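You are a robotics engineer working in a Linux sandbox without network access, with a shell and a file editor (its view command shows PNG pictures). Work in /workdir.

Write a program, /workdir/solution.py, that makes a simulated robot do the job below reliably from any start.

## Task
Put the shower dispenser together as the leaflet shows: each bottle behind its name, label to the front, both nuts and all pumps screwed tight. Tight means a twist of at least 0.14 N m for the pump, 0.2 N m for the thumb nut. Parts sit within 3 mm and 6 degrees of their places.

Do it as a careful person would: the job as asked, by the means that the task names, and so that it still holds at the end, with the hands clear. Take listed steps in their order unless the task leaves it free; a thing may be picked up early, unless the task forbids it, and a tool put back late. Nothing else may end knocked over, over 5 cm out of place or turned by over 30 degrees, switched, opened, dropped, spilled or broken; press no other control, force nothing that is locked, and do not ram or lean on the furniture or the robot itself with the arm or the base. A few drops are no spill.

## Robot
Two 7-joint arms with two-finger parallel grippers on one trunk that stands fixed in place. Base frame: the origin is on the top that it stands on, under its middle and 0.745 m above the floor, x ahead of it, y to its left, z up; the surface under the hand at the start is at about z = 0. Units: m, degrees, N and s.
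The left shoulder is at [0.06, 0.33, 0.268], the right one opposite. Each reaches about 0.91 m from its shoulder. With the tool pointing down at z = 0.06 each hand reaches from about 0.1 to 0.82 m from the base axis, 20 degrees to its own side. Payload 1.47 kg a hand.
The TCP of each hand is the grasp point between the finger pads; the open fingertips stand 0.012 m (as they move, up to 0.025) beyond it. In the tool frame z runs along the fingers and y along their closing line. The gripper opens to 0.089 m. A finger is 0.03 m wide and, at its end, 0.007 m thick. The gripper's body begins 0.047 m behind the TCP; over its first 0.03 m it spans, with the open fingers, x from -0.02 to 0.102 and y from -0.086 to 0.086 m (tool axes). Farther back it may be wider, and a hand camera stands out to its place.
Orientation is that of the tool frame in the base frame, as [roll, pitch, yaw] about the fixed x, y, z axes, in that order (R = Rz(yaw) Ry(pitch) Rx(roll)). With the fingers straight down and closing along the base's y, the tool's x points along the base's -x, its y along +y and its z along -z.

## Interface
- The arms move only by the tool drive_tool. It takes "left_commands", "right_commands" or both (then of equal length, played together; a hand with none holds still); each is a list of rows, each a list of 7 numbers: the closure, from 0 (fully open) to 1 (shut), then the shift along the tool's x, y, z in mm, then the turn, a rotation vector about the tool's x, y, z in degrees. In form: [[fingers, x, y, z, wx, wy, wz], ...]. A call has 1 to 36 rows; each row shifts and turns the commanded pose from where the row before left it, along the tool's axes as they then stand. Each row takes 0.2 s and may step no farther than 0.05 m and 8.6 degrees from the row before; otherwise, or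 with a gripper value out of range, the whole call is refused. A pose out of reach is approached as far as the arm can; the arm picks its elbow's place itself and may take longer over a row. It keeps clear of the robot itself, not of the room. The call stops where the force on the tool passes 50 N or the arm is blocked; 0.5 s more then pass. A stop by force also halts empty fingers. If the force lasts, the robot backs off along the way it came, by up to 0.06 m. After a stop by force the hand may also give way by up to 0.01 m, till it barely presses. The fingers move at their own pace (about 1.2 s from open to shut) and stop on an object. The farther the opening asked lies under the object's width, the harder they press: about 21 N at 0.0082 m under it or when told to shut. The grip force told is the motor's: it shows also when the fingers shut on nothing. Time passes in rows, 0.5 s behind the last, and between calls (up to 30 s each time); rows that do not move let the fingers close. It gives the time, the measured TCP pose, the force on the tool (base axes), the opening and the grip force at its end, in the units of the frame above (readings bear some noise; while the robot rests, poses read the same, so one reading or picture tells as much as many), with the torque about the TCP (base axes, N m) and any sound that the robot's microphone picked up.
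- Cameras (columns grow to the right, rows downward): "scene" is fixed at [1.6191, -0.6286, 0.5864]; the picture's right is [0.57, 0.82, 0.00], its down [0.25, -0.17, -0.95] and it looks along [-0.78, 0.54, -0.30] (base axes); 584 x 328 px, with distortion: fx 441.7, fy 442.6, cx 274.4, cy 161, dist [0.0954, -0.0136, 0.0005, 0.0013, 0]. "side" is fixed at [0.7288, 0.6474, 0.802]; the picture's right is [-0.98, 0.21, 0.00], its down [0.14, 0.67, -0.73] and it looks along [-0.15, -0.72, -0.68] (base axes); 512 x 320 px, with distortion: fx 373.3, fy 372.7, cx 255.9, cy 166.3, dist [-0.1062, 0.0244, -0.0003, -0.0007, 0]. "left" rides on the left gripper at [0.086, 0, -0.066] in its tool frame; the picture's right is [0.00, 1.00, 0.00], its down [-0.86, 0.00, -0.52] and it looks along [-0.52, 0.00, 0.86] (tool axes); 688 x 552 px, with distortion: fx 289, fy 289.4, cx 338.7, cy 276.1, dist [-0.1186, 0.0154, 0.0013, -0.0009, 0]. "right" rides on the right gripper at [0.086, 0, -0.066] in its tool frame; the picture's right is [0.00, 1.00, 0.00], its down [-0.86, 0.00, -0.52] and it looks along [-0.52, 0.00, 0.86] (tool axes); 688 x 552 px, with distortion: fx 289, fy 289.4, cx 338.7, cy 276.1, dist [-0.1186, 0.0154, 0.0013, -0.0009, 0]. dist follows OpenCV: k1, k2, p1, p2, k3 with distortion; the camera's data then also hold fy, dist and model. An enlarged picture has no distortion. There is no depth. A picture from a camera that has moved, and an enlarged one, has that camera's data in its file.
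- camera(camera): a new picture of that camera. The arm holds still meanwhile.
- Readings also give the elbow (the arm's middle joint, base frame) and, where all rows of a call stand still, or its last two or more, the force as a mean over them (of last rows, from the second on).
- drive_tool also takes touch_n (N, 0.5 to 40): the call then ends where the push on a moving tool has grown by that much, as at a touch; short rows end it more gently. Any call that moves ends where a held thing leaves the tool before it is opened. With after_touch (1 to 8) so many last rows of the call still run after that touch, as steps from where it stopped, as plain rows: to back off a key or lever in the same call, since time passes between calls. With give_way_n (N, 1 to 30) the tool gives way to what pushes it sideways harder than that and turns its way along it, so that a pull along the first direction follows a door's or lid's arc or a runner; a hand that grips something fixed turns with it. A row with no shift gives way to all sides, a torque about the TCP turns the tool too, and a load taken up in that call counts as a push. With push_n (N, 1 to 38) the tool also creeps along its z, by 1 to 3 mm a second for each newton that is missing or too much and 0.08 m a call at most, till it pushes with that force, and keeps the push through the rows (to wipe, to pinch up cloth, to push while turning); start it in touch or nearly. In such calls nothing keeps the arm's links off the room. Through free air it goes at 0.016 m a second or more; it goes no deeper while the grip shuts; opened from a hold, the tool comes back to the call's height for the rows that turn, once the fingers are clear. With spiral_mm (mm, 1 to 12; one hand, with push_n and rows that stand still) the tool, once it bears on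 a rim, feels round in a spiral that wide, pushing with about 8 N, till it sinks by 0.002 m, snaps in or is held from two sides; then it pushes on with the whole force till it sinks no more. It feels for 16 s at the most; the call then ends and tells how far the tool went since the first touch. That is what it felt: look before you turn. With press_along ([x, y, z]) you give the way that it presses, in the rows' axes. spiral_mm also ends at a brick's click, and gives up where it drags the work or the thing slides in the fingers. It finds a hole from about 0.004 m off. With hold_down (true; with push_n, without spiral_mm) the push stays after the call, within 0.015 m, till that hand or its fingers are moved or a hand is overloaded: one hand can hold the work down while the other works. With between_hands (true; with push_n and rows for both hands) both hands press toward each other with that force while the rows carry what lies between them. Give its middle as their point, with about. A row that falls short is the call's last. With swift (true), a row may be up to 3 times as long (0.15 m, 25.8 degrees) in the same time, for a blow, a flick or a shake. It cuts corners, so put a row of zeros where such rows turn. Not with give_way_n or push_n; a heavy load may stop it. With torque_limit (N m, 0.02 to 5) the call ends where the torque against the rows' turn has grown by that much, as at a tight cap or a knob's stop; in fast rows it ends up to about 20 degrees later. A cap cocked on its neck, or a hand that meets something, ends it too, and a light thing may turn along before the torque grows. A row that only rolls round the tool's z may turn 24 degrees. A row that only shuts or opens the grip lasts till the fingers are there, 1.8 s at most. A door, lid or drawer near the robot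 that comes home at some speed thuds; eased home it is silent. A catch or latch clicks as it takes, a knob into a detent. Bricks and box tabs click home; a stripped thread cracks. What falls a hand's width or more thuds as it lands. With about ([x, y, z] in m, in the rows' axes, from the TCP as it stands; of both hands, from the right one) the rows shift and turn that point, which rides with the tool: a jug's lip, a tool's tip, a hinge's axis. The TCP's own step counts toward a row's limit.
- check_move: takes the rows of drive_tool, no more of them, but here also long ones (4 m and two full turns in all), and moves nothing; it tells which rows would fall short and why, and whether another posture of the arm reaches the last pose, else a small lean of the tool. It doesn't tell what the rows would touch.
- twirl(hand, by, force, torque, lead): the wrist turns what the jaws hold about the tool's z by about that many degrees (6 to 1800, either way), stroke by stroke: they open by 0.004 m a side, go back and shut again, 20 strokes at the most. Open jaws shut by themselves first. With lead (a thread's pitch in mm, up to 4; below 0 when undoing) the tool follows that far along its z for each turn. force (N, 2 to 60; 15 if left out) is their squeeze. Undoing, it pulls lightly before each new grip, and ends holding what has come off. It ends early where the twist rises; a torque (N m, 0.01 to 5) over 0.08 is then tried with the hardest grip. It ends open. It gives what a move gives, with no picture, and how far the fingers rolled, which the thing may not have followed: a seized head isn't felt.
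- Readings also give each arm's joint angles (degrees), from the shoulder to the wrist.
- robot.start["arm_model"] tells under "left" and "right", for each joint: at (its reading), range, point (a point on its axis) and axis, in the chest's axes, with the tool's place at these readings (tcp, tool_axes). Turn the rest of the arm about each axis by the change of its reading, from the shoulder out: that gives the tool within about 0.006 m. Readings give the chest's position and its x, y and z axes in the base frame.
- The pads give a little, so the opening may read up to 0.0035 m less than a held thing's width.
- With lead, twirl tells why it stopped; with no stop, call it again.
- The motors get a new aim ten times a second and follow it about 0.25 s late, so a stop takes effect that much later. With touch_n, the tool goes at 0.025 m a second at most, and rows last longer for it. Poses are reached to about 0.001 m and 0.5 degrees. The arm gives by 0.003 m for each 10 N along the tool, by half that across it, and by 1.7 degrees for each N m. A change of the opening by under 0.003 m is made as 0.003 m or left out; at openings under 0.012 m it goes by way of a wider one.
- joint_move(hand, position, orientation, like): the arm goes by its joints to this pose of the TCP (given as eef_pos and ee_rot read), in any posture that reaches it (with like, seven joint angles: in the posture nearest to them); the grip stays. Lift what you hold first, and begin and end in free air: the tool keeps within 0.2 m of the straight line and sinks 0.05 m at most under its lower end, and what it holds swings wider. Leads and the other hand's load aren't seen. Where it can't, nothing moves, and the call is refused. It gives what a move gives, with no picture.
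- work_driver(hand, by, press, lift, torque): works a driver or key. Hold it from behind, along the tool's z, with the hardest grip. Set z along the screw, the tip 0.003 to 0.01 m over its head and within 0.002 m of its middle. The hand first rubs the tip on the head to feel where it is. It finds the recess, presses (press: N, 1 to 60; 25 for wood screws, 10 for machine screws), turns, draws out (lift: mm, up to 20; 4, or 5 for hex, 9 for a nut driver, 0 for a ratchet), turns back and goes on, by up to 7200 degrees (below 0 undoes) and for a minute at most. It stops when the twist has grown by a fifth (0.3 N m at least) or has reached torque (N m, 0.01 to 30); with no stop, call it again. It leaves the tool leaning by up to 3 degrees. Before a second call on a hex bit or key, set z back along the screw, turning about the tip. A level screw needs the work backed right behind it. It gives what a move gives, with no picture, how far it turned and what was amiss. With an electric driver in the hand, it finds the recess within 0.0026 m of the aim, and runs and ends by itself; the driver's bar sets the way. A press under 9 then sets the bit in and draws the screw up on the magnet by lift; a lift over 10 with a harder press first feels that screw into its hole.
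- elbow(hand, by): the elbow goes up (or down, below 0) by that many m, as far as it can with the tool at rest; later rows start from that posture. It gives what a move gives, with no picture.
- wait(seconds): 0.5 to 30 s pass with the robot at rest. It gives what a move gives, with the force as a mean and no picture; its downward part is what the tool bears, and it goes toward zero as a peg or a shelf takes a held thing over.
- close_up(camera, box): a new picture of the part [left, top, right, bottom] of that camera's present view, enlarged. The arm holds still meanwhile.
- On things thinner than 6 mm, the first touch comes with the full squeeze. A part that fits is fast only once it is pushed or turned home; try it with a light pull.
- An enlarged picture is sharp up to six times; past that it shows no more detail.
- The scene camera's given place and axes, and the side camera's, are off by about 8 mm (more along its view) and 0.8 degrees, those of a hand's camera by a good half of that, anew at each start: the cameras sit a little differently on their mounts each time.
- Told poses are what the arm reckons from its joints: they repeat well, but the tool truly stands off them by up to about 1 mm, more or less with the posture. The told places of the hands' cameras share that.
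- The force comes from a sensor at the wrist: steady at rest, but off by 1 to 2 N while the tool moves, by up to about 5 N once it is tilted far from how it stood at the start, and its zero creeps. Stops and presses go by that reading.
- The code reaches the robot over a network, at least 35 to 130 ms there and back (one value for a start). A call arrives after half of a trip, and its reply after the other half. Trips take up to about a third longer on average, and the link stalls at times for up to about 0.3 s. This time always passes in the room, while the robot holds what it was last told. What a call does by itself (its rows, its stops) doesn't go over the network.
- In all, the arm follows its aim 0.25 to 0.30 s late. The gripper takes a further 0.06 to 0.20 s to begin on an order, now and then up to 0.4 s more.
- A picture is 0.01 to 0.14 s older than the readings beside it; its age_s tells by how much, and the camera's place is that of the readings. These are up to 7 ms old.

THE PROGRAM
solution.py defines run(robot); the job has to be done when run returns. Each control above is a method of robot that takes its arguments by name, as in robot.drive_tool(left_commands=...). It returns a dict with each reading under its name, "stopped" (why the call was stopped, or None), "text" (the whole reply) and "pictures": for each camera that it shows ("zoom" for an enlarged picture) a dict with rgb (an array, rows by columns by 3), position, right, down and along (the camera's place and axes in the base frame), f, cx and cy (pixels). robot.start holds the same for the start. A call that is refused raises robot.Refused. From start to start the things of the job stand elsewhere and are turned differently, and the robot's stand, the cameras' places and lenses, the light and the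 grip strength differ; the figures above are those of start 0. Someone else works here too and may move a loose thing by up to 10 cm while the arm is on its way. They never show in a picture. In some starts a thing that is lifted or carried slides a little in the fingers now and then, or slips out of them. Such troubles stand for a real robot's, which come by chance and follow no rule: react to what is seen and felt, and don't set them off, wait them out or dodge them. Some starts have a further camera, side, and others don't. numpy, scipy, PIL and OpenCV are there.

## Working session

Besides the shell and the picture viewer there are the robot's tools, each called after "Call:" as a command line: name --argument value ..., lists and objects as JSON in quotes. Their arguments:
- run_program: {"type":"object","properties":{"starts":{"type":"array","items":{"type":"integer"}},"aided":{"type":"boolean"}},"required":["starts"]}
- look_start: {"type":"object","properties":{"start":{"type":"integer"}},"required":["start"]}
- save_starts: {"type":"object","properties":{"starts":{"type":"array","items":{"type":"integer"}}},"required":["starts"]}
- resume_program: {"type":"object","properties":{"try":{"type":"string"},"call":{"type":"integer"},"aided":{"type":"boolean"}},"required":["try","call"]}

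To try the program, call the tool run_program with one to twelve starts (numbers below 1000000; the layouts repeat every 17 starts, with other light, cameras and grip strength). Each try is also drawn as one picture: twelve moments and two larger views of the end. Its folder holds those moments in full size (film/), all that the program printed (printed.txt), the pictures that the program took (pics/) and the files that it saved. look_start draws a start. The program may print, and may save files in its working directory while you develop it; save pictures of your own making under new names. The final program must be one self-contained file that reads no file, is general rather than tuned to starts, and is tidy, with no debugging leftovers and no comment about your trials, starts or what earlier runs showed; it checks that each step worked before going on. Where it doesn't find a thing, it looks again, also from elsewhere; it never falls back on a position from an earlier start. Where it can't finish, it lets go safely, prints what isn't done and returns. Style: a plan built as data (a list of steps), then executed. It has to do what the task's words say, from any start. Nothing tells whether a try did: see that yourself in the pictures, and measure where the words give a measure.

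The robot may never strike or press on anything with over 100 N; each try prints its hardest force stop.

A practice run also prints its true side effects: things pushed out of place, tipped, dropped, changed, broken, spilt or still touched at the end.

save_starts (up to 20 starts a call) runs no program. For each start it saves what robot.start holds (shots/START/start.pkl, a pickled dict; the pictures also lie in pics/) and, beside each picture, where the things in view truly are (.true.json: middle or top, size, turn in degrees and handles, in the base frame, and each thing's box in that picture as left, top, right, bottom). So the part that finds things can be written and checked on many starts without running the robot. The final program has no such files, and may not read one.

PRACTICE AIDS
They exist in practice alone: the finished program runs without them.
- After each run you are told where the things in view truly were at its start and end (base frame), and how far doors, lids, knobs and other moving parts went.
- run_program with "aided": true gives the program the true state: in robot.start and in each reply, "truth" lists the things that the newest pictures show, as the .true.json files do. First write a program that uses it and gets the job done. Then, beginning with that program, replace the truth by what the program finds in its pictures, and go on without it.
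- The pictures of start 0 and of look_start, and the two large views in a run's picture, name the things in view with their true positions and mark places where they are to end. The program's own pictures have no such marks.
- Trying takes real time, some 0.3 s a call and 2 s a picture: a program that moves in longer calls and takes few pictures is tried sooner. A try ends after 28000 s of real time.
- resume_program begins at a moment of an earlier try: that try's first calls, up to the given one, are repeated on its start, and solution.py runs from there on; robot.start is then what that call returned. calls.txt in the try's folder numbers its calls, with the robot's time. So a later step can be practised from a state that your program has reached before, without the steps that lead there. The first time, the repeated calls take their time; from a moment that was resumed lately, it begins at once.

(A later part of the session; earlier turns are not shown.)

```bash
cd /workdir && cat src/a_base.py src/b_arm.py
```

```text
"""Assemble the shower dispenser: three bottles, the locking bar, two thumb nuts, three pumps.

Poses are 4x4 matrices in the base frame. A part's frame has its origin under the middle of its
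foot, z up and x toward its front (name plates, label, nozzle). Lengths in m, angles in degrees.
"""
from contextlib import suppress
from dataclasses import dataclass, replace
from functools import cache
from itertools import cycle, permutations, product

import cv2
import numpy as np
from scipy.spatial import ConvexHull
from scipy.spatial.transform import Rotation

# ---------------------------------------------------------------- dimensions of the kit

BOARD_TOP = 0.009
BASE_HALF, BASE_TOP = (0.045, 0.140), 0.012
POCKET_YS, POCKET_HALF, POCKET_TOP = (-0.07, 0.0, 0.07), 0.031, 0.037
POST_YS, POST_RADIUS, POST_TOP, STUD_TOP = (-0.122, 0.122), 0.007, 0.117, 0.136
BOTTLE_HALF, BOTTLE_SHOULDER, BOTTLE_TOP = 0.025, 0.105, 0.131
NECK_RADIUS, MOUTH_RADIUS = 0.012, 0.0095
BAR_HALF, BAR_THICK, BAR_REST = (0.022, 0.137), 0.006, 0.012
NUT_RADIUS, NUT_HEIGHT = 0.0123, 0.016
COLLAR_RADIUS, COLLAR_HEIGHT, HEAD_RADIUS, PUMP_TOP = 0.016, 0.016, 0.0113, 0.040
NOZZLE_REACH, TUBE_RADIUS, TUBE_LENGTH = 0.032, 0.003, 0.100
RACK_TOP, COLLAR_SEAT = 0.112, 0.1192


@dataclass(frozen=True)
class Thread:
    """Its pitch, the turn from its start until it is tight, the twist to feel, and the last pull after that."""
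    pitch: float
    travel: float
    twist: float
    last_pull: int

    @property
    def depth(self):
        return self.pitch * self.travel / 360


THREADS = {"nut": Thread(0.001, 2160, 0.22, 75), "pump": Thread(0.003, 714, 0.17, 9)}

# ---------------------------------------------------------------- the robot

FULL_OPENING = 0.0888
SHOULDER = {"left": np.array([0.06, 0.33, 0.268]), "right": np.array([0.06, -0.33, 0.268])}
UPPER_ARM, FOREARM, WRIST_OFFSET, HAND_LENGTH = 0.298, 0.351, 0.076, 0.247
CAMERA = np.array([0.086, 0.0, -0.066])
WRIST_RANGE = 150
UP = np.array([0.0, 0.0, 1.0])
DOWN = np.diag([1.0, -1.0, -1.0, 1.0])


class Setback(Exception):
    """A step did not work out this time; it may be tried again."""


def wrap(angle):
    return (angle + 180) % 360 - 180


def norm(vector):
    return float(np.linalg.norm(vector))


def pose(position=(0, 0, 0), turn=(0, 0, 0)):
    """Pose from a position and a rotation vector."""
    out = np.eye(4)
    out[:3, :3] = cv2.Rodrigues(np.radians(np.array(turn, float)))[0]
    out[:3, 3] = position
    return out


def upright(position, yaw):
    return pose(position, (0, 0, yaw))


def raised(frame, height):
    return pose(UP * height) @ frame


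def inverse(frame):
    return np.linalg.inv(frame)


def apply(frame, points):
    return np.asarray(points, float) @ frame[:3, :3].T + frame[:3, 3]


def turn_of(frame):
    return Rotation.from_matrix(frame[:3, :3]).as_rotvec(degrees=True)


def heading(frame):
    """Turn about the vertical that is left when the tilt is taken out."""
    return float(np.degrees(np.arctan2(frame[1, 0] - frame[0, 1], frame[0, 0] + frame[1, 1])))


def bearing(vector):
    return float(np.degrees(np.arctan2(vector[1], vector[0])))


def tilt(frame):
    return float(np.degrees(np.arccos(np.clip(frame[2, 2], -1, 1))))


def tool_pose(position, yaw, lean=(0, 0, 0)):
    """Fingers down, the camera toward yaw, then leant about the tool's own axes."""
    return upright(position, yaw) @ DOWN @ pose(turn=lean)


def tool_yaw(tool):
    return heading(tool @ DOWN)


def tool_lean(tool):
    return turn_of(inverse(tool_pose((0, 0, 0), tool_yaw(tool))) @ tool)


def leant(tool):
    return tilt(tool @ DOWN)


def fingertip_reach(opening):
    """How far the fingertips stand beyond the TCP; the linkage swings on an arc."""
    return -0.0308 + np.sqrt(0.055 ** 2 - ((opening - 0.018) / 2) ** 2)


# ---------------------------------------------------------------- moving

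class Link:
    """The connection to the robot, with its latest readings."""

    def __init__(self, robot):
        self.robot = robot
        self.state = dict(robot.start)

    def act(self, control, **arguments):
        try:
            reply = getattr(self.robot, control)(**arguments)
        except self.robot.Refused as refusal:
            raise Setback(f"{control} was refused: {refusal}") from None
        self.state.update(reply)
        return reply


class Arm:
    def __init__(self, link, name):
        self.link, self.name = link, name
        self.side = 1 if name == "left" else -1
        self.closure = 0.0
        self.aim = self.tool
        self.lens = Lens()

    def read(self, key):
        return np.array(self.link.state[f"{self.name}_{key}"], float)

    @property
    def tool(self):
        turn = Rotation.from_euler("xyz", self.read("ee_rot"), degrees=True)
        return pose(self.read("eef_pos"), turn.as_rotvec(degrees=True))

    @property
    def position(self):
        return self.read("eef_pos")

    @property
    def opening(self):
        return float(self.read("opening"))

    def azimuth(self, position):
        """The tool's yaw at which the last joint is in the middle of its range."""
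        return bearing(position - SHOULDER[self.name])

    def wrist_turn(self, tool):
        return wrap(tool_yaw(tool) - self.azimuth(tool[:3, 3]))

    @property
    def yaw(self):
        """The aimed yaw, counted on past a half turn as the last joint counts it."""
        rough = self.azimuth(self.position) + self.side * self.read("joint angles")[6]
        return rough + wrap(tool_yaw(self.aim) - rough)

    def wrist(self, tool):
        """The way from the shoulder to the middle of the wrist."""
        axis = tool[:3, 2]
        flange = tool[:3, 3] - HAND_LENGTH * axis - SHOULDER[self.name]
        outward = flange * (1, 1, 0) - (flange[:2] @ axis[:2]) * axis
        return flange - WRIST_OFFSET * outward / norm(outward)

    def spare_reach(self, tool):
        wrist = self.wrist(tool)
        return min(UPPER_ARM + FOREARM - 0.009 - norm(wrist), norm(wrist[:2]) - 0.10 + min(wrist[2], 0))

    def forearm_points(self, tool):
        """The outline of the elbow and the forearm, with the elbow as high as it goes."""
        wrist = self.wrist(tool)
        way = wrist / norm(wrist)
        above = (UP - way[2] * way) / np.sqrt(1 - way[2] ** 2)
        out = (UPPER_ARM ** 2 - FOREARM ** 2 + norm(wrist) ** 2) / (2 * norm(wrist))
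        elbow = out * way + np.sqrt(max(0, UPPER_ARM ** 2 - out ** 2)) * above
        girth = np.linspace(0.085, 0.055, 8)[:, None, None] * np.vstack([np.eye(3), -np.eye(3)])
        return (SHOULDER[self.name] + np.linspace(elbow, wrist, 8)[:, None] + girth).reshape(-1, 3)

    def reaches(self, tool):
        return self.spare_reach(tool) > 0 and abs(self.wrist_turn(tool)) <= WRIST_RANGE

    def run(self, control, **arguments):
        """Call a control that leaves the aim where the tool is."""
        reply = self.link.act(control, **arguments)
        self.aim = self.tool
        return reply

    def drive(self, rows, **options):
        """Play rows of [shift in m, turn]; returns why they were stopped, or None."""
        for first in range(0, len(rows), 36):
            part = np.array(rows[first:first + 36], float)
            commands = [[self.closure, *(row[:3] * 1000).tolist(), *row[3:].tolist()] for row in part]
            aim = self.aim
            stopped = self.run("drive_tool", **{f"{self.name}_commands": commands}, **options)["stopped"]
            if stopped:
                return stopped
            for row in part:
                aim = aim @ pose(row[:3], row[3:])
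            # The readings scatter about the aim, so they correct it only in part.
            slip = inverse(self.aim) @ aim
            if norm(slip[:3, 3]) < 0.002 and norm(turn_of(slip)) < 1:
                self.aim = self.aim @ pose(0.7 * slip[:3, 3], 0.7 * turn_of(slip))
        return None

    def detour(self, first, last):
        """A waypoint that keeps a wide swing from passing close to the shoulder."""
        ends = [tool[:2, 3] - SHOULDER[self.name][:2] for tool in (first, last)]
        middle = (ends[0] + ends[1]) / 2
        radius = min(map(norm, ends))
        if norm(middle) > min(radius, 0.33) - 0.01:
            return []
        spot = np.r_[SHOULDER[self.name][:2] + middle * radius / norm(middle), first[2, 3]]
        turn = (self.wrist_turn(first) + self.wrist_turn(last)) / 2
        return [tool_pose(spot, self.azimuth(spot) + turn, (tool_lean(first) + tool_lean(last)) / 2)]

    def within_reach(self, tool):
        """The pose, drawn in toward the shoulder as far as the arm needs."""
        inward = upright((0, 0, 0), self.azimuth(tool[:3, 3]))[:3, 0] * -0.01
        for _ in range(15):
            if self.spare_reach(tool) > 0.003 or norm(tool[:2, 3] - SHOULDER[self.name][:2]) < 0.4:
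                break
            tool = pose(inward) @ tool
        return tool

    def sweep(self, targets, start, speed=0.1, spin=60, yaw=None):
        """Poses a row apart along straight legs; the wrist takes the way round that its range allows."""
        poses, here, yaw_here = [], start, self.yaw
        for target in targets:
            yaw_there = self.azimuth(target[:3, 3]) + self.wrist_turn(target) if yaw is None else yaw
            if abs(wrap(yaw_there - yaw_here)) < 20 and abs(self.wrist_turn(target)) > WRIST_RANGE:
                yaw_there = yaw_here + wrap(yaw_there - yaw_here)
            before = np.r_[here[:3, 3], yaw_here, tool_lean(here)]
            change = np.r_[target[:3, 3], yaw_there, tool_lean(target)] - before
            angle = abs(change[3]) + norm(change[4:])
            count = int(np.ceil(max(norm(change[:3]) / speed, angle / spin) / 0.2 - 1e-4))
            weights = np.r_[0.5, np.ones(count - 1), 0.5] if count > 1 else np.ones(count)
            for share in np.cumsum(weights) / weights.sum():
                values = before + share * change
                poses.append(tool_pose(values[:3], values[3], values[4:]))
            here, yaw_here = target, yaw_there
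        return poses

    def rows_through(self, targets, speed, spin, yaw=None):
        poses = [self.aim, *self.sweep(targets, self.aim, speed, spin, yaw)]
        steps = [inverse(here) @ there for here, there in zip(poses, poses[1:])]
        return [np.r_[step[:3, 3], turn_of(step)] for step in steps]

    def move(self, *targets, speed=0.2, yaw=None, brisk=False):
        """Move through free air and make sure of arriving."""
        rows = self.rows_through(targets, speed, 90 if brisk else 42, yaw)
        stopped = self.drive(rows + [np.zeros(6)] * (2 if brisk else 1), **({"swift": True} if brisk else {}))
        if not stopped and not self.stands_at(targets[-1]):
            stopped = self.drive([np.zeros(6)] * 2)
        if not stopped and not self.stands_at(targets[-1]):
            stopped = self.drive(self.rows_through(targets[-1:], 0.05, 20, yaw) + [np.zeros(6)] * 2)
        if stopped or not self.stands_at(targets[-1]):
            raise Setback(f"the {self.name} hand did not arrive ({stopped or 'out of reach'})")

    def stands_at(self, target):
        miss = inverse(target) @ self.tool
        return norm(miss[:3, 3]) < 0.003 and norm(turn_of(miss)) < 2

    def approach(self, target, touch, speed=0.025):
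        """Move slowly until something is touched; tells whether it was."""
        return self.drive(self.rows_through([target], speed, 20), touch_n=touch) is not None

    def look(self, at=None, zoom=1):
        """A picture of the hand's camera, enlarged round a point if asked."""
        view = View(self.link.act("camera", camera=self.name)["pictures"][self.name], self)
        if zoom == 1:
            return view
        size = np.array(view.rgb.shape[1::-1])
        half = size / zoom / 2
        middle = np.clip(view.pixels(at), half, size - half)
        box = [int(edge) for edge in (*(middle - half), *(middle + half))]
        return View(self.link.act("close_up", camera=self.name, box=box)["pictures"]["zoom"], self)

    def set_opening(self, opening):
        """Have the fingers go to this opening during the next move."""
        self.closure = float(np.clip(1 - opening / FULL_OPENING, 0, 1))

    def grip(self, opening=0.0):
        self.set_opening(opening)
        self.drive([np.zeros(6)])

    def swing(self, tool):
        """Go by the joints, into the posture that has the elbow up over the line from the shoulder to the wrist."""
        like = [-self.side * bearing(self.wrist(tool)), 10, 0, 90, 0, 80, self.side * self.wrist_turn(tool)]
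        self.run("joint_move", hand=self.name, position=tool[:3, 3].tolist(), like=[float(angle) for angle in like],
                 orientation=Rotation.from_matrix(tool[:3, :3]).as_euler("xyz", degrees=True).tolist())
        if leant(tool) > 25:
            with suppress(Setback):
                self.run("elbow", hand=self.name, by=0.2)

    @property
    def strayed(self):
        return abs(self.read("joint angles")[2]) > 25
```

```bash
cd /workdir && cat src/c_space.py src/f_hands.py
```

```text
# ---------------------------------------------------------------- free space

def block(low, high, spacing=0.01):
    """Points over the faces of a box."""
    axes = [np.linspace(a, b, max(2, int(np.ceil(abs(b - a) / spacing)) + 1)) for a, b in zip(low, high)]
    points = np.array(list(product(*axes)))
    return points[(np.isclose(points, low) | np.isclose(points, high)).any(axis=1)]


def ring(radius, z, count=24):
    angle = np.linspace(0, 2 * np.pi, count, endpoint=False)
    return np.c_[radius * np.cos(angle), radius * np.sin(angle), np.full(count, z)]


def hand_pieces(opening):
    """The fingers, their links and the hand's body, as clouds of points in the tool frame."""
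    inner, tip = opening / 2, fingertip_reach(opening)
    knuckle = np.array([0, np.interp(opening, [0, 0.045, 0.089], [0.055, 0.071, 0.087]),
                        np.interp(opening, [0, 0.045, 0.089], [-0.041, -0.047, -0.069])])
    link = np.linspace([0, inner + 0.016, tip - 0.042], knuckle, 6)
    root = np.linspace([0, inner + 0.003, tip - 0.042], [0, 0.015, -0.06], 6)
    finger = [np.vstack([block((-0.016, inner, tip - 0.04), (0.016, inner + 0.007, tip)),
                         block((-0.010, inner + 0.007, tip - 0.04), (0.010, inner + 0.013, tip - 0.01))]),
              np.vstack([bar + (x, 0, 0) for bar in (link, root) for x in (-0.011, 0.011)])]
    round_slice = np.sign(ring(1, 0, 32)) * np.abs(ring(1, 0, 32)) ** 0.6
    body = [round_slice * (np.interp(z, [-0.145, -0.047], [0.036, 0.024]), 0.051, 0) + (0, 0, z)
            for z in np.linspace(-0.145, -0.047, 8)]
    return [*finger, *[piece * (1, -1, 1) for piece in finger],
            np.vstack([*body, block((-0.02, -0.04, -0.048), (0.02, 0.04, -0.047))])]


def hand_points(opening):
    """The outline of the hand, with its plug, camera and wrist."""
    return np.vstack([*hand_pieces(opening),
                      block((-0.056, -0.018, -0.119), (-0.033, 0.018, -0.081), 0.013),
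                      block((0.074, -0.014, -0.097), (0.109, 0.014, -0.062), 0.013),
                      np.linspace((0.036, 0, -0.118), (0.08, 0, -0.087), 6),
                      ring(0.052, -0.16), ring(0.05, -0.20), ring(0.06, -0.24), ring(0.07, -0.30)])


class Box:
    def __init__(self, frame, low, high):
        low, high = np.array(low, float), np.array(high, float)
        middle = frame @ pose((low + high) / 2)
        self.into, self.half = inverse(middle), (high - low) / 2
        extent = np.abs(middle[:3, :3]) @ self.half
        self.low, self.high = middle[:3, 3] - extent, middle[:3, 3] + extent

    def distance(self, points):
        beyond = np.abs(apply(self.into, points)) - self.half
        return np.linalg.norm(np.maximum(beyond, 0), axis=1) + np.minimum(beyond.max(axis=1), 0)


def clearance(points, boxes, enough=0.02):
    """The least distance from the points to the boxes, below zero where one is inside."""
    low, high = points.min(axis=0) - enough, points.max(axis=0) + enough
    near = [box for box in boxes if (box.low < high).all() and (box.high > low).all()]
    return min([enough] + [float(box.distance(points).min()) for box in near])


SOLIDS = {
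    "bottle": [((-BOTTLE_HALF, -BOTTLE_HALF, 0), (BOTTLE_HALF, BOTTLE_HALF, BOTTLE_SHOULDER)),
               ((-NECK_RADIUS, -NECK_RADIUS, BOTTLE_SHOULDER), (NECK_RADIUS, NECK_RADIUS, BOTTLE_TOP))],
    "bar": [((-BAR_HALF[0], -BAR_HALF[1], 0), (BAR_HALF[0], BAR_HALF[1], BAR_THICK))],
    "nut": [((-0.011, -0.011, 0), (0.011, 0.011, NUT_HEIGHT))],
    "pump": [((-0.015, -0.015, 0), (0.015, 0.015, COLLAR_HEIGHT)),
             ((-0.011, -0.011, COLLAR_HEIGHT), (0.011, 0.011, PUMP_TOP)),
             ((0, -0.004, 0.032), (NOZZLE_REACH, 0.004, 0.038)),
             ((-0.003, -0.003, -TUBE_LENGTH), (0.003, 0.003, 0))],
    "holder": [((-BASE_HALF[0], -BASE_HALF[1], 0), (BASE_HALF[0], BASE_HALF[1], BASE_TOP)),
               ((-POCKET_HALF, -0.101, 0), (POCKET_HALF, 0.101, POCKET_TOP)),
               *[((-POST_RADIUS, y - POST_RADIUS, 0), (POST_RADIUS, y + POST_RADIUS, POST_TOP)) for y in POST_YS],
               *[((-0.003, y - 0.003, 0), (0.003, y + 0.003, STUD_TOP)) for y in POST_YS]],
    "rack": [((-0.021, -0.118, 0), (0.021, 0.118, RACK_TOP))],
}


def solids(kind, frame):
    return [Box(frame, low, high) for low, high in SOLIDS[kind]]


def outline(kind):
    return np.vstack([block(low, high, 0.015) for low, high in SOLIDS[kind]])


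# ---------------------------------------------------------------- picking up and setting down

@dataclass(frozen=True)
class Handle:
    """How a kind of part is gripped, and the heights over its seat that matter when it is set down."""
    width: float
    play: float
    lowest: float
    lowest_aslant: float
    lined_up: float
    first_touch: float
    slack: float
    spiral_mm: float


HANDLES = {
    "bottle": Handle(2 * NECK_RADIUS, 0.026, 0.1065, 0.107, 0.050, 0.032, 0.006, 3),
    "bar": Handle(2 * BAR_HALF[0], 0.018, -0.004, 0, 0.045, 0.032, 0.008, 2),
    "nut": Handle(2 * NUT_RADIUS, 0.017, 0.003, 0.001, 0.030, 0.013, 0.0035, 3),
    "pump": Handle(2 * COLLAR_RADIUS, 0.016, 0.0035, -0.003, 0.125, 0.012, 0.003, 4),
}
ALL_ROUND = tuple(range(-180, 180, 15))
GRIP_YAWS = {"bottle": ALL_ROUND, "bar": (-90, 90), "nut": ALL_ROUND, "pump": (0, 180)}
LEANS = (0, 10, -10, 20, -20, 30, -30)

# Further places by which a lying part can be shifted, each with the width there.
SPARE_GRIPS = {
    "bottle": [((0, 0, z), 2 * BOTTLE_HALF) for z in (0.025, 0.055, 0.085)],
    "bar": [((0, y, 0.002), 2 * BAR_HALF[0]) for y in (-0.115, 0.115)],
    "nut": [((0, 0, NUT_HEIGHT / 2), NUT_HEIGHT)],
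    "pump": [((0, 0, z), 2 * TUBE_RADIUS) for z in (-0.025, -0.05, -0.07)],
}
PARKING = {"left": np.array([0.28, 0.30, 0.42]), "right": np.array([0.30, -0.42, 0.40])}
LOOKING_HEIGHT = 0.32
EASY = 5

# Where the hand passes, as steps back along the fingers and up from its grip.
PICK_PATH = ((0, 0), (0.02, 0), (0.05, 0), (0.075, 0), (0.075, 0.05), (0, 0.03), (0, 0.06), (0, 0.1))
PLACE_PATH = ((0, 0), (0, 0.03), (0.06, 0))


def hold_of(kind, yaw, lean=0.0, aslant=False):
    """The tool's pose in the frame of the part that it holds."""
    handle, angle = HANDLES[kind], np.radians(lean)
    height = (handle.lowest_aslant if aslant else handle.lowest) + 0.008 * np.cos(angle) + 0.015 * abs(np.sin(angle))
    return tool_pose((0, 0, height), yaw, (0, lean, 0)) @ pose((0, 0, 0.008 - fingertip_reach(handle.width)))


def holds_of(part, shifting):
    """Ways to hold a part as it rests: how awkward each is, the hold, and the width between the fingers."""
    kind, width = part.kind, HANDLES[part.kind].width
    if not fallen(part):
        for yaw, lean in product(GRIP_YAWS[kind], LEANS):
            yield abs(lean) / 7 + (yaw / 50) ** 2 * (kind == "bottle"), hold_of(kind, yaw, lean), width
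    elif overturned(part):
        for yaw, lean in product(ALL_ROUND, LEANS if shifting else (60,)):
            yield 0, upside_down(NUT_HEIGHT) @ hold_of(kind, yaw, lean, aslant=True), width
    else:
        for roll, slant, side in product((0, 20, -20), (30, 45, 60, 75, 90), (0, 1)):
            hold = hold_of(kind, bearing(part.frame[2]) + roll + 180 * side, slant * (2 * side - 1), aslant=True)
            yield abs(roll) / 12 + (kind == "nut" and slant == 45), hold, width
    lengthwise = part.frame[:3, 1 if kind == "bar" else 2]
    if shifting and abs(lengthwise[2]) < 0.4:
        for (point, width), turn, lean in product(SPARE_GRIPS[kind], (0, 180), LEANS):
            tool = tool_pose(apply(part.frame, point), bearing(lengthwise) + turn + 90 * (kind == "nut"), (0, lean, 0))
            yield 1.5, inverse(part.frame) @ backed(tool, fingertip_reach(width) - 0.006), width


def off_the_floor(part, hold, width):
    """The hold, raised as far as the fingertips need to clear what the part lies on."""
    floor = apply(part.frame, np.vstack(SHAPES[part.kind].pieces))[:, 2].min()
    if not fallen(part):
        floor = min(floor, BOARD_TOP)
    tips = apply(part.frame @ hold, pairs((-0.015, 0.015), (-width / 2 - 0.007, width / 2 + 0.007), fingertip_reach(width)))
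    return inverse(part.frame) @ raised(part.frame @ hold, max(0, floor + 0.001 - tips[:, 2].min()))


@cache
def hand_above_tips(opening):
    points = hand_points(opening)
    return points[points[:, 2] < fingertip_reach(opening) - 0.012]


def backed(tool, distance):
    return tool @ pose((0, 0, -distance))


@dataclass
class Grasp:
    part: Part
    arm: Arm
    hold: np.ndarray
    width: float
    goal: np.ndarray
    cost: float
    origin: np.ndarray = None

    @property
    def place(self):
        return self.goal @ self.hold

    @property
    def firm(self):
        return max(self.width - 0.005, 0.001) < self.arm.opening < self.width + 0.005

    @property
    def opening(self):
        return self.width + HANDLES[self.part.kind].play


class Hands:
    """The two arms; one works while the other is parked."""

    def __init__(self, link, bench):
        self.bench = bench
        self.arms = [Arm(link, "right"), Arm(link, "left")]
        self.grasp, self.failed_picks = None, []

    def use(self, arm):
        for other in self.arms:
            if other is not arm:
                self.park(other)

    def park(self, arm):
        spot = PARKING[arm.name]
        if norm(arm.position - spot) > 0.02:
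            self.travel(arm, tool_pose(spot, arm.azimuth(spot)))

    def nearest(self, spot):
        """The arm that reaches this spot at ease, by preference the one already at work."""
        return max(self.arms, key=lambda arm: min(arm.spare_reach(tool_pose(spot, 0)), 0.05)
                   + 0.2 * min(arm.side * spot[1], -0.05) - 0.01 * norm(arm.position - spot))

    def obstacles(self, arm, without=None, parked=False):
        boxes = self.bench.obstacles(without)
        for other in self.arms:
            if other is not arm:
                tool = tool_pose(PARKING[other.name], other.azimuth(PARKING[other.name])) if parked else other.tool
                boxes.append(Box(tool, (-0.07, -0.1, -0.5), (0.12, 0.1, 0.03)))
        return boxes

    def travel(self, arm, target):
        """Rise enough to clear everything, cross over and come down. Far or sharply turning moves
        go by the joints, which keeps the elbow up; with a load, only the turning ones do."""
        points, load = hand_points(max(arm.opening, FULL_OPENING * (1 - arm.closure))), self.grasp
        if load:
            points = np.vstack([points, apply(inverse(load.hold), outline(load.part.kind))])
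        boxes = self.obstacles(arm, load and load.part)
        start, best = arm.aim, (-np.inf, [])
        by_joints = max(leant(start), leant(target)) > 35 and norm(turn_of(inverse(start) @ target)) > 20
        by_joints |= not load and (arm.strayed or norm((target - start)[:2, 3]) > 0.15)
        lowest = min(start[2, 3], target[2, 3], 0.36)
        if by_joints:
            lowest = 0.36 if load and load.part.kind != "nut" else LOOKING_HEIGHT
        for height in np.arange(lowest, 0.40, 0.015):
            first, last = (arm.within_reach(raised(tool, max(0, height - tool[2, 3]))) for tool in (start, target))
            legs = [first, *arm.detour(first, last), last]
            room = min(clearance(apply(tool, points), boxes, 0.015) for tool in arm.sweep(legs[1:], first) or [last])
            if room > best[0] + 0.001:
                best = (room, legs)
            if room > 0.014:
                break
        room, legs = best
        if room < 0:
            raise Setback(f"the {arm.name} hand finds no free way")
        pace = {"speed": 0.15} if load else {"speed": 0.3, "brisk": True}
        if not by_joints:
            arm.move(*legs, *[target] * bool(load), **pace)
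        else:
            try:
                arm.move(legs[0], **pace)
            except Setback:
                if load or arm.position[2] < 0.28:
                    raise
            if load:
                arm.swing(arm.within_reach(tool_pose(legs[-1][:3, 3], tool_yaw(legs[-1]))))
            arm.swing(legs[-1])
        if not arm.stands_at(target):
            arm.move(target, speed=0.15 if load else 0.2)

    def look_around(self, centre, arm=None, back=0.07, zoom=1):
        """Views of a spot from four sides, from above everything."""
        spot = np.r_[centre[:2], LOOKING_HEIGHT]
        arm, views = arm or self.nearest(spot), []
        self.use(arm)
        arm.set_opening(FULL_OPENING)
        for turn in np.array([-135, -45, 45, 135]) * (-1 if arm.wrist_turn(arm.aim) > 0 else 1):
            stand = apply(upright(spot, arm.azimuth(spot) + turn), (back, 0, 0))
            tool = arm.within_reach(tool_pose(stand, arm.azimuth(stand) + turn))
            if arm.reaches(tool) and clearance(apply(tool, hand_points(FULL_OPENING)), self.obstacles(arm)) > 0.012:
                self.travel(arm, tool)
                views.append(arm.look(centre, zoom))
        return views

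    def look_at_front(self, bottle):
        """A view of a standing bottle's front face, from close above it."""
        eye = apply(bottle.frame, (0.11, 0, 0.27))
        for lean, turn, arm in product((0, 20, 35), (0, 35, -35), sorted(self.arms, key=lambda arm: -arm.side * eye[1])):
            tool = tool_pose(eye, heading(bottle.frame) + turn, (0, lean, 0)) @ pose(-CAMERA)
            points = apply(tool, hand_points(FULL_OPENING))
            if arm.reaches(tool) and clearance(points, self.obstacles(arm, parked=True)) > 0.012:
                self.use(arm)
                arm.set_opening(FULL_OPENING)
                self.travel(arm, tool)
                return arm.look()
        raise Setback(f"no hand can look at that face of the {bottle.name}")

    def options(self, part, goals, shifting):
        """Each grasp that has both the part and one of the goals in reach."""
        lying, righting = fallen(part), fallen(part) and not shifting
        turns = range(0, 360, 30) if righting else (0, 180) if part.kind == "bar" else (0,)
        for (awkward, hold, width), arm in product(holds_of(part, shifting), self.arms):
            hold, setting = off_the_floor(part, hold, width), np.eye(4)
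            pick = part.frame @ hold
            if leant(pick) > 66 or not (arm.reaches(pick) and arm.reaches(raised(pick, 0.15))):
                continue
            if righting and overturned(part):
                # One hold cannot turn a nut right over, so it is first laid on its side.
                setting = resting("nut", tool_pose((0, 0, 0), 0, (0, -30, 0)) @ inverse(hold))
            awkward += 4 * max(0, -arm.side * pick[1, 3]) + 3 * sum(
                other is arm and np.abs(failed - pick).max() < 0.3 for other, failed in self.failed_picks)
            for (rank, goal), turn in product(enumerate(goals), turns):
                if part.kind == "nut" and not lying:
                    goal = upright(goal[:3, 3], arm.azimuth(goal[:3, 3]) - tool_yaw(hold))
                grasp = Grasp(part, arm, hold, width, goal @ pose(turn=(0, 0, turn)) @ setting, awkward + 0.1 * rank)
                place = grasp.place
                if leant(place) < 66 and arm.reaches(place) and arm.reaches(raised(place, 0.13)):
                    spare = min(map(arm.spare_reach, (pick, raised(pick, 0.15), place, raised(place, 0.13))))
                    grasp.cost += 60 * max(0, (0.06 if righting else 0.02) - spare)
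                    grasp.cost += abs(wrap(tool_yaw(place) - tool_yaw(pick))) / 180 + sum(
                        (arm.wrist_turn(tool) / 170) ** 2 + lying * (leant(tool) / 50) ** 2 for tool in (pick, place))
                    yield grasp

    def best_grasp(self, part, goals, shifting=False, limit=np.inf):
        """The least awkward grasp that leaves hand and arm room where the part is and where it goes, or None."""
        boxes = {arm: self.obstacles(arm, part, parked=True) for arm in self.arms}
        best, rooms = None, {}

        def room_along(grasp, tool, path):
            arm, key = grasp.arm, (grasp.arm, tool.tobytes())
            if key not in rooms:
                rooms[key] = clearance(arm.forearm_points(tool), boxes[arm], 0.012) if fallen(part) else 0.012
                for back, up in path:
                    if rooms[key] > 0.002:
                        points = apply(raised(backed(tool, back), up), hand_above_tips(grasp.opening))
                        rooms[key] = clearance(points, boxes[arm], rooms[key])
            return rooms[key]

        for grasp in sorted(self.options(part, goals, shifting), key=lambda grasp: grasp.cost):
            if grasp.cost >= limit:
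                break
            room = room_along(grasp, part.frame @ grasp.hold, PICK_PATH)
            if room > 0.002:
                room = min(room, room_along(grasp, grasp.place, PLACE_PATH))
                grasp.cost += (0.012 - room) * 400
            if room > 0.002 and grasp.cost < limit:
                best, limit = grasp, grasp.cost
        return best

    def shifting_grasp(self, part, limit):
        """A grasp that shifts the part to where its next move is less awkward than the limit, or toward there."""
        if not self.best_grasp(part, [raised(part.frame, 0.1)], shifting=True):
            return None
        rests, places, better = part.frame, self.bench.resting_places(part), []
        for frame in places:
            part.frame = frame
            trial = self.best_grasp(part, self.bench.next_places(part)[:2], limit=limit)
            better += [(trial.cost, frame)] if trial else []
            if sum(cost < EASY - 1 for cost, _ in better) == 8:
                break
        part.frame = rests
        if not better:
            return None
        goals = [frame for _, frame in sorted(better, key=lambda place: place[0])[:12]]

        def way_left(frame):
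            return norm((frame - goals[0])[:2, 3])

        halfway = sorted((frame for frame in places if way_left(frame) < way_left(rests) - 0.08), key=way_left)
        return (self.best_grasp(part, goals, shifting=True)
                or self.best_grasp(part, halfway[::len(halfway) // 60 + 1], shifting=True))

    def take(self, grasp):
        """Pick the part up from where it is seen to be just before."""
        part, arm, expected = grasp.part, grasp.arm, grasp.part.frame
        self.failed_picks.append((arm, part.frame @ grasp.hold))
        self.use(arm)
        arm.set_opening(grasp.opening)
        self.travel(arm, backed(part.frame @ grasp.hold, 0.075))
        match = self.bench.recheck(part, [arm.look()])
        if norm(part.frame[:3, 3] - expected[:3, 3]) > 0.008 or match < (0.62 if part.last_seen is None else 0.35):
            self.bench.lose(part)
            raise Setback(f"the {part.name} is not where it was seen")
        pick = part.frame @ grasp.hold
        arm.move(backed(pick, 0.035))
        if arm.approach(pick, touch=5) and norm(arm.position - pick[:3, 3]) > 0.005:
            self.bench.lose(part)
            raise Setback(f"the fingers met something on the way to the {part.name}")
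        arm.grip()
        if not grasp.firm:
            self.bench.lose(part)
            raise Setback(f"the fingers did not close on the {part.name}")
        across = apply(inverse(arm.tool), heart(part))[1]
        grasp.origin, grasp.hold = part.frame, inverse(part.frame) @ arm.tool @ pose((0, across, 0))
        self.grasp = grasp
        self.bench.fitted.discard(part)

    def keep_hold(self):
        """Make sure that the load is still in the fingers, and note where it is."""
        grasp = self.grasp
        grasp.part.frame = grasp.arm.tool @ inverse(grasp.hold)
        if not grasp.firm:
            raise Setback(f"the {grasp.part.name} slipped out of the fingers")

    def carry(self):
        """Lift the load clear and bring it over its goal."""
        grasp = self.grasp
        arm, kind = grasp.arm, grasp.part.kind
        standing_pump = kind == "pump" and not fallen(grasp.part)
        arm.move(raised(arm.aim, TUBE_LENGTH + 0.015 if standing_pump else 0.03), speed=0.08)
        self.keep_hold()
        self.travel(arm, raised(grasp.place, HANDLES[kind].lined_up))

    def look_at_load(self):
        """See how the load now sits in the fingers; returns the view."""
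        grasp = self.grasp
        self.keep_hold()
        view = grasp.arm.look()
        self.bench.in_fingers(grasp.part, view, grasp.arm.tool)
        grasp.hold = inverse(grasp.part.frame) @ grasp.arm.tool
        return view

    def thread_tube(self):
        """Feel a pump's tube into the opening under it, then let the collar down toward its seat."""
        grasp, arm = self.grasp, self.grasp.arm
        for aside in ((0, 0), (0.006, 0), (-0.006, 0), (0, 0.006), (0, -0.006), (0.012, 0), (-0.012, 0)):
            place = pose(upright((0, 0, 0), tool_yaw(grasp.place))[:3, :2] @ aside) @ grasp.place
            arm.move(raised(place, TUBE_LENGTH + 0.014), speed=0.08)
            touched = arm.approach(raised(place, TUBE_LENGTH - 0.008), touch=2)
            self.keep_hold()
            if not touched:
                return arm.move(raised(grasp.place, 0.04), speed=0.06)
            arm.move(raised(arm.aim, 0.008))
        raise Setback(f"the tube of {grasp.part.name} does not go in")

    def lower(self, feel=True):
        """Set the load down by touch; tells whether it reached its goal."""
        grasp, arm = self.grasp, self.grasp.arm
        handle = HANDLES[grasp.part.kind]
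        arm.move(raised(grasp.place, handle.first_touch), speed=0.08)
        arm.approach(raised(grasp.place, -0.004), touch=3, speed=0.015)
        self.keep_hold()
        if feel and arm.position[2] - grasp.place[2, 3] > handle.slack:
            downward = arm.aim[:3, :3].T @ -UP
            arm.drive([np.zeros(6)] * 3, push_n=4, spiral_mm=handle.spiral_mm, press_along=downward.tolist())
            self.keep_hold()
        return arm.position[2] - grasp.place[2, 3] < handle.slack

    def release(self):
        grasp, arm = self.grasp, self.grasp.arm
        grasp.part.frame, self.grasp, self.failed_picks = grasp.goal, None, []
        arm.grip(grasp.width + 0.012)
        arm.move(backed(arm.aim, 0.06))

    def set_aside(self, goal):
        """Bring the load to a plain standing place and leave it there."""
        grasp = self.grasp
        grasp.goal = goal
        self.carry()
        self.look_at_load()
        if grasp.part.kind == "pump" and tilt(goal) < 25:
            self.thread_tube()
        self.lower(feel=False)
        self.release()
        self.bench.lose(grasp.part)

    def let_go(self):
        """After a setback: put a load back, open the fingers and draw back."""
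        grasp = self.grasp
        if grasp and grasp.firm:
            try:
                self.set_aside(grasp.origin if tilt(grasp.origin) < 25 else grasp.goal)
            except Setback:
                if self.grasp and grasp.firm:
                    grasp.arm.approach(raised(grasp.arm.aim, -grasp.arm.position[2]), touch=3)
        if self.grasp:
            self.bench.lose(grasp.part, grasp.arm.tool @ inverse(grasp.hold))
            self.grasp = None
        for arm in self.arms:
            if arm.closure > 0.9:
                arm.grip(arm.opening + 0.014)
            if arm.position[2] < 0.25:
                arm.drive(arm.rows_through([arm.within_reach(backed(arm.aim, 0.06))], 0.08, 30))
```

```bash
cd /workdir && cat src/g_job.py
```

```text
# ---------------------------------------------------------------- the job

STROKE = 270


class Job:
    def __init__(self, robot):
        self.link = Link(robot)
        self.bench = Bench()
        self.hands = Hands(self.link, self.bench)
        self.views = [View(robot.start["pictures"][arm.name], arm) for arm in self.hands.arms
                      if arm.name in robot.start["pictures"]]
        self.overviews = cycle([(0.45, 0.0), (0.45, -0.25), (0.45, 0.25)])

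    def find_holder(self):
        """Find the holder, and let both cameras learn their true places from it."""
        bench = self.bench
        views, self.views = self.views or self.hands.look_around(next(self.overviews)), []
        for view in views:
            view.lens.board = Lens().board * np.percentile(view.rgb[view.clear > 0], 65) / 125
            view.renew()
        bench.holder.frame = bench.spot_holder(views)
        if bench.holder.frame is None:
            raise Setback("the holder is not in sight")
        views = []
        for arm in self.hands.arms:
            views += self.hands.look_around(bench.holder.frame[:3, 3] + (0, 0.05 * arm.side, 0), arm, back=0.02)
        if not bench.calibrate(views):
            raise Setback("the holder and its name plates are not seen clearly")
        self.views = views

    def find_parts(self):
        bench = self.bench
        for part in bench.parts.values():
            part.frame = None
        for names, side in ((PUMPS, 1), (BOTTLES, -1)):
            group = [bench.parts[name] for name in names]
            spots = [part.frame[:3, 3] for part in group if bench.find(part, self.views)]
            views = self.hands.look_around(np.mean(spots or [apply(bench.holder.frame, (0, 0.25 * side, 0))], axis=0))
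            self.views += views
            for part in group:
                part.frame = None
            for part in group:
                bench.find(part, views)
        for part in bench.parts.values():
            if part.frame is None and not bench.find(part, self.views):
                self.search(part)
            elif part.kind == "bottle":
                self.find_label(part, self.views)
        bench.settle(self.views)

    def find_label(self, bottle, views):
        """Look at the faces of a standing bottle that are in doubt, until it is clear which one bears the label."""
        for _ in range(4):
            if self.bench.turn_to_label(bottle, views):
                return
            views = views + [self.hands.look_at_front(bottle)]
        raise Setback(f"the label of the {bottle.name} is not to be found")

    def search(self, part):
        """Look for a part round where it was last, then over the whole board; returns the wide views that show it."""
        bench = self.bench
        if part.frame is not None:
            bench.lose(part)
        hints = []
        centres = [apply(bench.holder.frame, (0.05, y, 0)) for y in (0, -0.25, 0.25)]
        if part.last_seen is not None:
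            hints = [part.last_seen, bench.goal(part)]
            centres.insert(0, part.last_seen[:3, 3])
        for centre in centres:
            views = self.hands.look_around(centre)
            if not bench.find(part, views, hints, any_rest=True):
                continue
            zoom = ZOOMS[part.kind]
            if zoom > 1 or norm((heart(part) - centre)[:2]) > 0.06:
                closer = self.hands.look_around(heart(part), back=0.1, zoom=zoom)
                if not bench.find(part, closer, [part.frame], any_rest=True):
                    continue
                views += closer if zoom == 1 else []
            if part.kind == "bottle" and not fallen(part):
                try:
                    self.find_label(part, views)
                except Setback:
                    bench.lose(part)
                    raise
            return views
        raise Setback(f"the {part.name} is not to be found")

    def grasp_for_goal(self, part):
        """A grasp that takes the part to its goal. If it is hemmed in or has fallen, it is first shifted or stood up."""
        bench, hands = self.bench, self.hands
        for _ in range(7):
            grasp = hands.best_grasp(part, bench.next_places(part))
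            if grasp and not fallen(part):
                return grasp
            if not grasp or grasp.cost > EASY:
                grasp = hands.shifting_grasp(part, grasp.cost - 2 if grasp else np.inf) or grasp
            if not grasp:
                break
            hands.take(grasp)
            hands.set_aside(grasp.goal)
            self.search(part)
        bench.lose(part)
        raise Setback(f"no hand can get the {part.name} to its place")

    def fit_part(self, name):
        """Bring a part to its place: a bottle into its pocket, the bar, a nut or a pump onto its thread."""
        bench, hands, part = self.bench, self.hands, self.bench.parts[name]
        if bench.holder_in_doubt:
            bench.regain_holder(hands.look_around(bench.holder.frame[:3, 3]))
        if part.frame is None:
            for other in bench.disturbed(part, self.search(part)):
                self.search(other)
        if not bench.in_place(part):
            grasp, part.screwed = self.grasp_for_goal(part), 0.0
            hands.take(grasp)
            hands.carry()
            self.seat(grasp)
            hands.release()
            self.check(part, grasp.arm, bench.in_place)
        bench.fitted.add(part)

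    def seat(self, grasp):
        """Line the load up with its place, by sight, and set it down there."""
        bench, hands, part = self.bench, self.hands, grasp.part
        turn = pose(turn=(0, 0, heading(inverse(bench.goal(part)) @ grasp.goal)))
        for _ in range(3):
            bench.follow_holder([hands.look_at_load()])
            grasp.goal = bench.goal(part) @ turn
            if part.kind == "pump":
                if grasp.arm.position[2] - grasp.place[2, 3] > TUBE_LENGTH:
                    hands.thread_tube()
                bench.follow_neck(part, hands.look_at_load())
                grasp.goal = bench.goal(part)
            if hands.lower():
                return
            grasp.arm.move(raised(grasp.arm.aim, 0.025), speed=0.08)
        raise Setback(f"the {part.name} does not go down on its seat")

    def check(self, part, arm, as_it_should):
        """Look at a part from just above it and, if that leaves a doubt, from all sides."""
        bench, view = self.bench, arm.look()
        bench.follow_holder([view])
        spread = (0.003, 0.003, 0.002, 0, 0, 0 if part.kind == "nut" else 3)
        if bench.recheck(part, [view], spread) < 0.5 or not as_it_should(part):
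            self.search(part)
        if not as_it_should(part):
            raise Setback(f"the {part.name} does not sit as it should")

    def screw(self, name):
        """Turn a nut or a pump down its thread, stroke by stroke, and tighten it."""
        part = self.bench.parts[name]
        self.fit_part(name)
        thread, arm = THREADS[part.kind], self.hands.nearest(part.frame[:3, 3])
        self.hands.use(arm)
        arm.set_opening(HANDLES[part.kind].width + 0.012)
        self.hands.travel(arm, raised(self.stroke_start(arm, part)[0], 0.055))
        if self.bench.recheck(part, [arm.look()], (0.002, 0.002, 0.0003, 0, 0, 3 * (part.kind == "pump"))) < 0.4:
            self.bench.lose(part)
            raise Setback(f"{name} is not seen on its thread")
        snug = False
        while part.screwed < thread.travel + 400:
            room = self.grip_for_stroke(arm, part)
            if not snug:
                fast = int(np.clip(thread.travel - 60 - part.screwed, 0, room) // 18)
                snug = self.twist(arm, part, [18] * fast + [4] * int((room - 18 * fast) // 4), torque_limit=0.12)
            elif self.twist(arm, part, [1.5] * 36, torque_limit=thread.twist):
                # The wrist swings back a little where it stops; the fingers slip before this pull can do harm.
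                self.twist(arm, part, [3] * (thread.last_pull // 3))
                break
            else:
                snug = False
        else:
            raise Setback(f"{name} does not come tight")
        arm.grip(HANDLES[part.kind].width + 0.012)
        arm.move(raised(arm.aim, 0.06))
        self.check(part, arm, self.bench.screwed_down)
        self.bench.fitted.add(part)

    def stroke_start(self, arm, part):
        """The grip on a threaded part that has the wrist far back and spares a nozzle, and its yaw."""
        yaw = arm.azimuth(part.frame[:3, 3]) + STROKE / 2
        if part.kind == "pump":
            yaw = min(yaw, heading(part.frame) + 15 + 180 * np.floor((yaw + 15 - heading(part.frame)) / 180))
        return upright(part.frame[:3, 3], 0) @ hold_of(part.kind, yaw), yaw

    def grip_for_stroke(self, arm, part):
        """Take a fresh grip on a threaded part; gives the turn that the wrist then has room for."""
        width, (tool, yaw) = HANDLES[part.kind].width, self.stroke_start(arm, part)
        hovering = arm.position[2] - tool[2, 3] > 0.02
        if not hovering:
            arm.grip(width + 0.012)
        if part.kind == "nut" and not hovering:
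            arm.move(tool, brisk=True)
        else:
            arm.move(raised(arm.aim, 0 if hovering else 0.042), raised(tool, 0.042), brisk=True)
            if arm.approach(tool, touch=5):
                raise Setback(f"the fingers met something beside {part.name}")
        arm.grip()
        if abs(arm.opening - width) > 0.005:
            self.bench.lose(part)
            raise Setback(f"the fingers did not close on {part.name}")
        return yaw - arm.azimuth(part.frame[:3, 3]) + STROKE / 2

    def twist(self, arm, part, steps, **options):
        """Turn the gripped part clockwise, following its thread down; tells whether the twist stopped that."""
        thread, yaw = THREADS[part.kind], arm.yaw
        left = max(0, thread.travel - part.screwed)
        sinking = np.diff(np.minimum(np.cumsum([0, *steps]), left)) / 360 * thread.pitch
        stopped = arm.drive([np.array([0, 0, down, 0, 0, step]) for down, step in zip(sinking, steps)], **options)
        turn = yaw - arm.yaw
        part.frame = part.frame @ pose((0, 0, -min(turn, left) / 360 * thread.pitch), (0, 0, -turn))
        part.screwed += turn
        return stopped is not None

    def inspect(self):
        """Look the finished work over from all sides."""
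        bench = self.bench
        views = self.hands.look_around(bench.holder.frame[:3, 3], back=0.04)
        bench.follow_holder(views)
        matches = fit(views, dict.fromkeys(bench.parts.values(), (0.003, 0.003, 0.002, 0, 0, 3)), bench.known)
        amiss = [part.name for part, match in matches.items()
                 if match < 0.35 or not (bench.screwed_down if part.kind in THREADS else bench.in_place)(part)]
        if amiss:
            raise Setback("not seen in place: " + ", ".join(amiss))

    def clear_hands(self):
        for arm in self.hands.arms:
            self.hands.park(arm)


PLAN = [("find the holder", Job.find_holder), ("find the parts", Job.find_parts)]
PLAN += [(f"stand the {name} behind its name", Job.fit_part, name) for name in BOTTLES]
PLAN += [("lay the locking bar over the necks", Job.fit_part, "locking bar")]
PLAN += [step for name in NUTS + PUMPS
         for step in ((f"set {name} on its thread", Job.fit_part, name), (f"screw {name} tight", Job.screw, name))]
PLAN += [("look the work over", Job.inspect), ("clear the hands", Job.clear_hands)]
ATTEMPTS = 8


def carry_out(job, title, action, *arguments):
    """Try a step until it works; tells whether it did."""
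    for _ in range(ATTEMPTS):
        try:
            action(job, *arguments)
            return True
        except Setback as setback:
            print(f"{title}: {setback}")
        with suppress(Setback):
            job.hands.let_go()
    return False


def run(robot):
    job = Job(robot)
    for number, step in enumerate(PLAN):
        if not carry_out(job, *step):
            with suppress(Setback):
                job.clear_hands()
            print("Not done:", "; ".join(step[0] for step in PLAN[number:]))
            return
    print("The dispenser is put together.")
```

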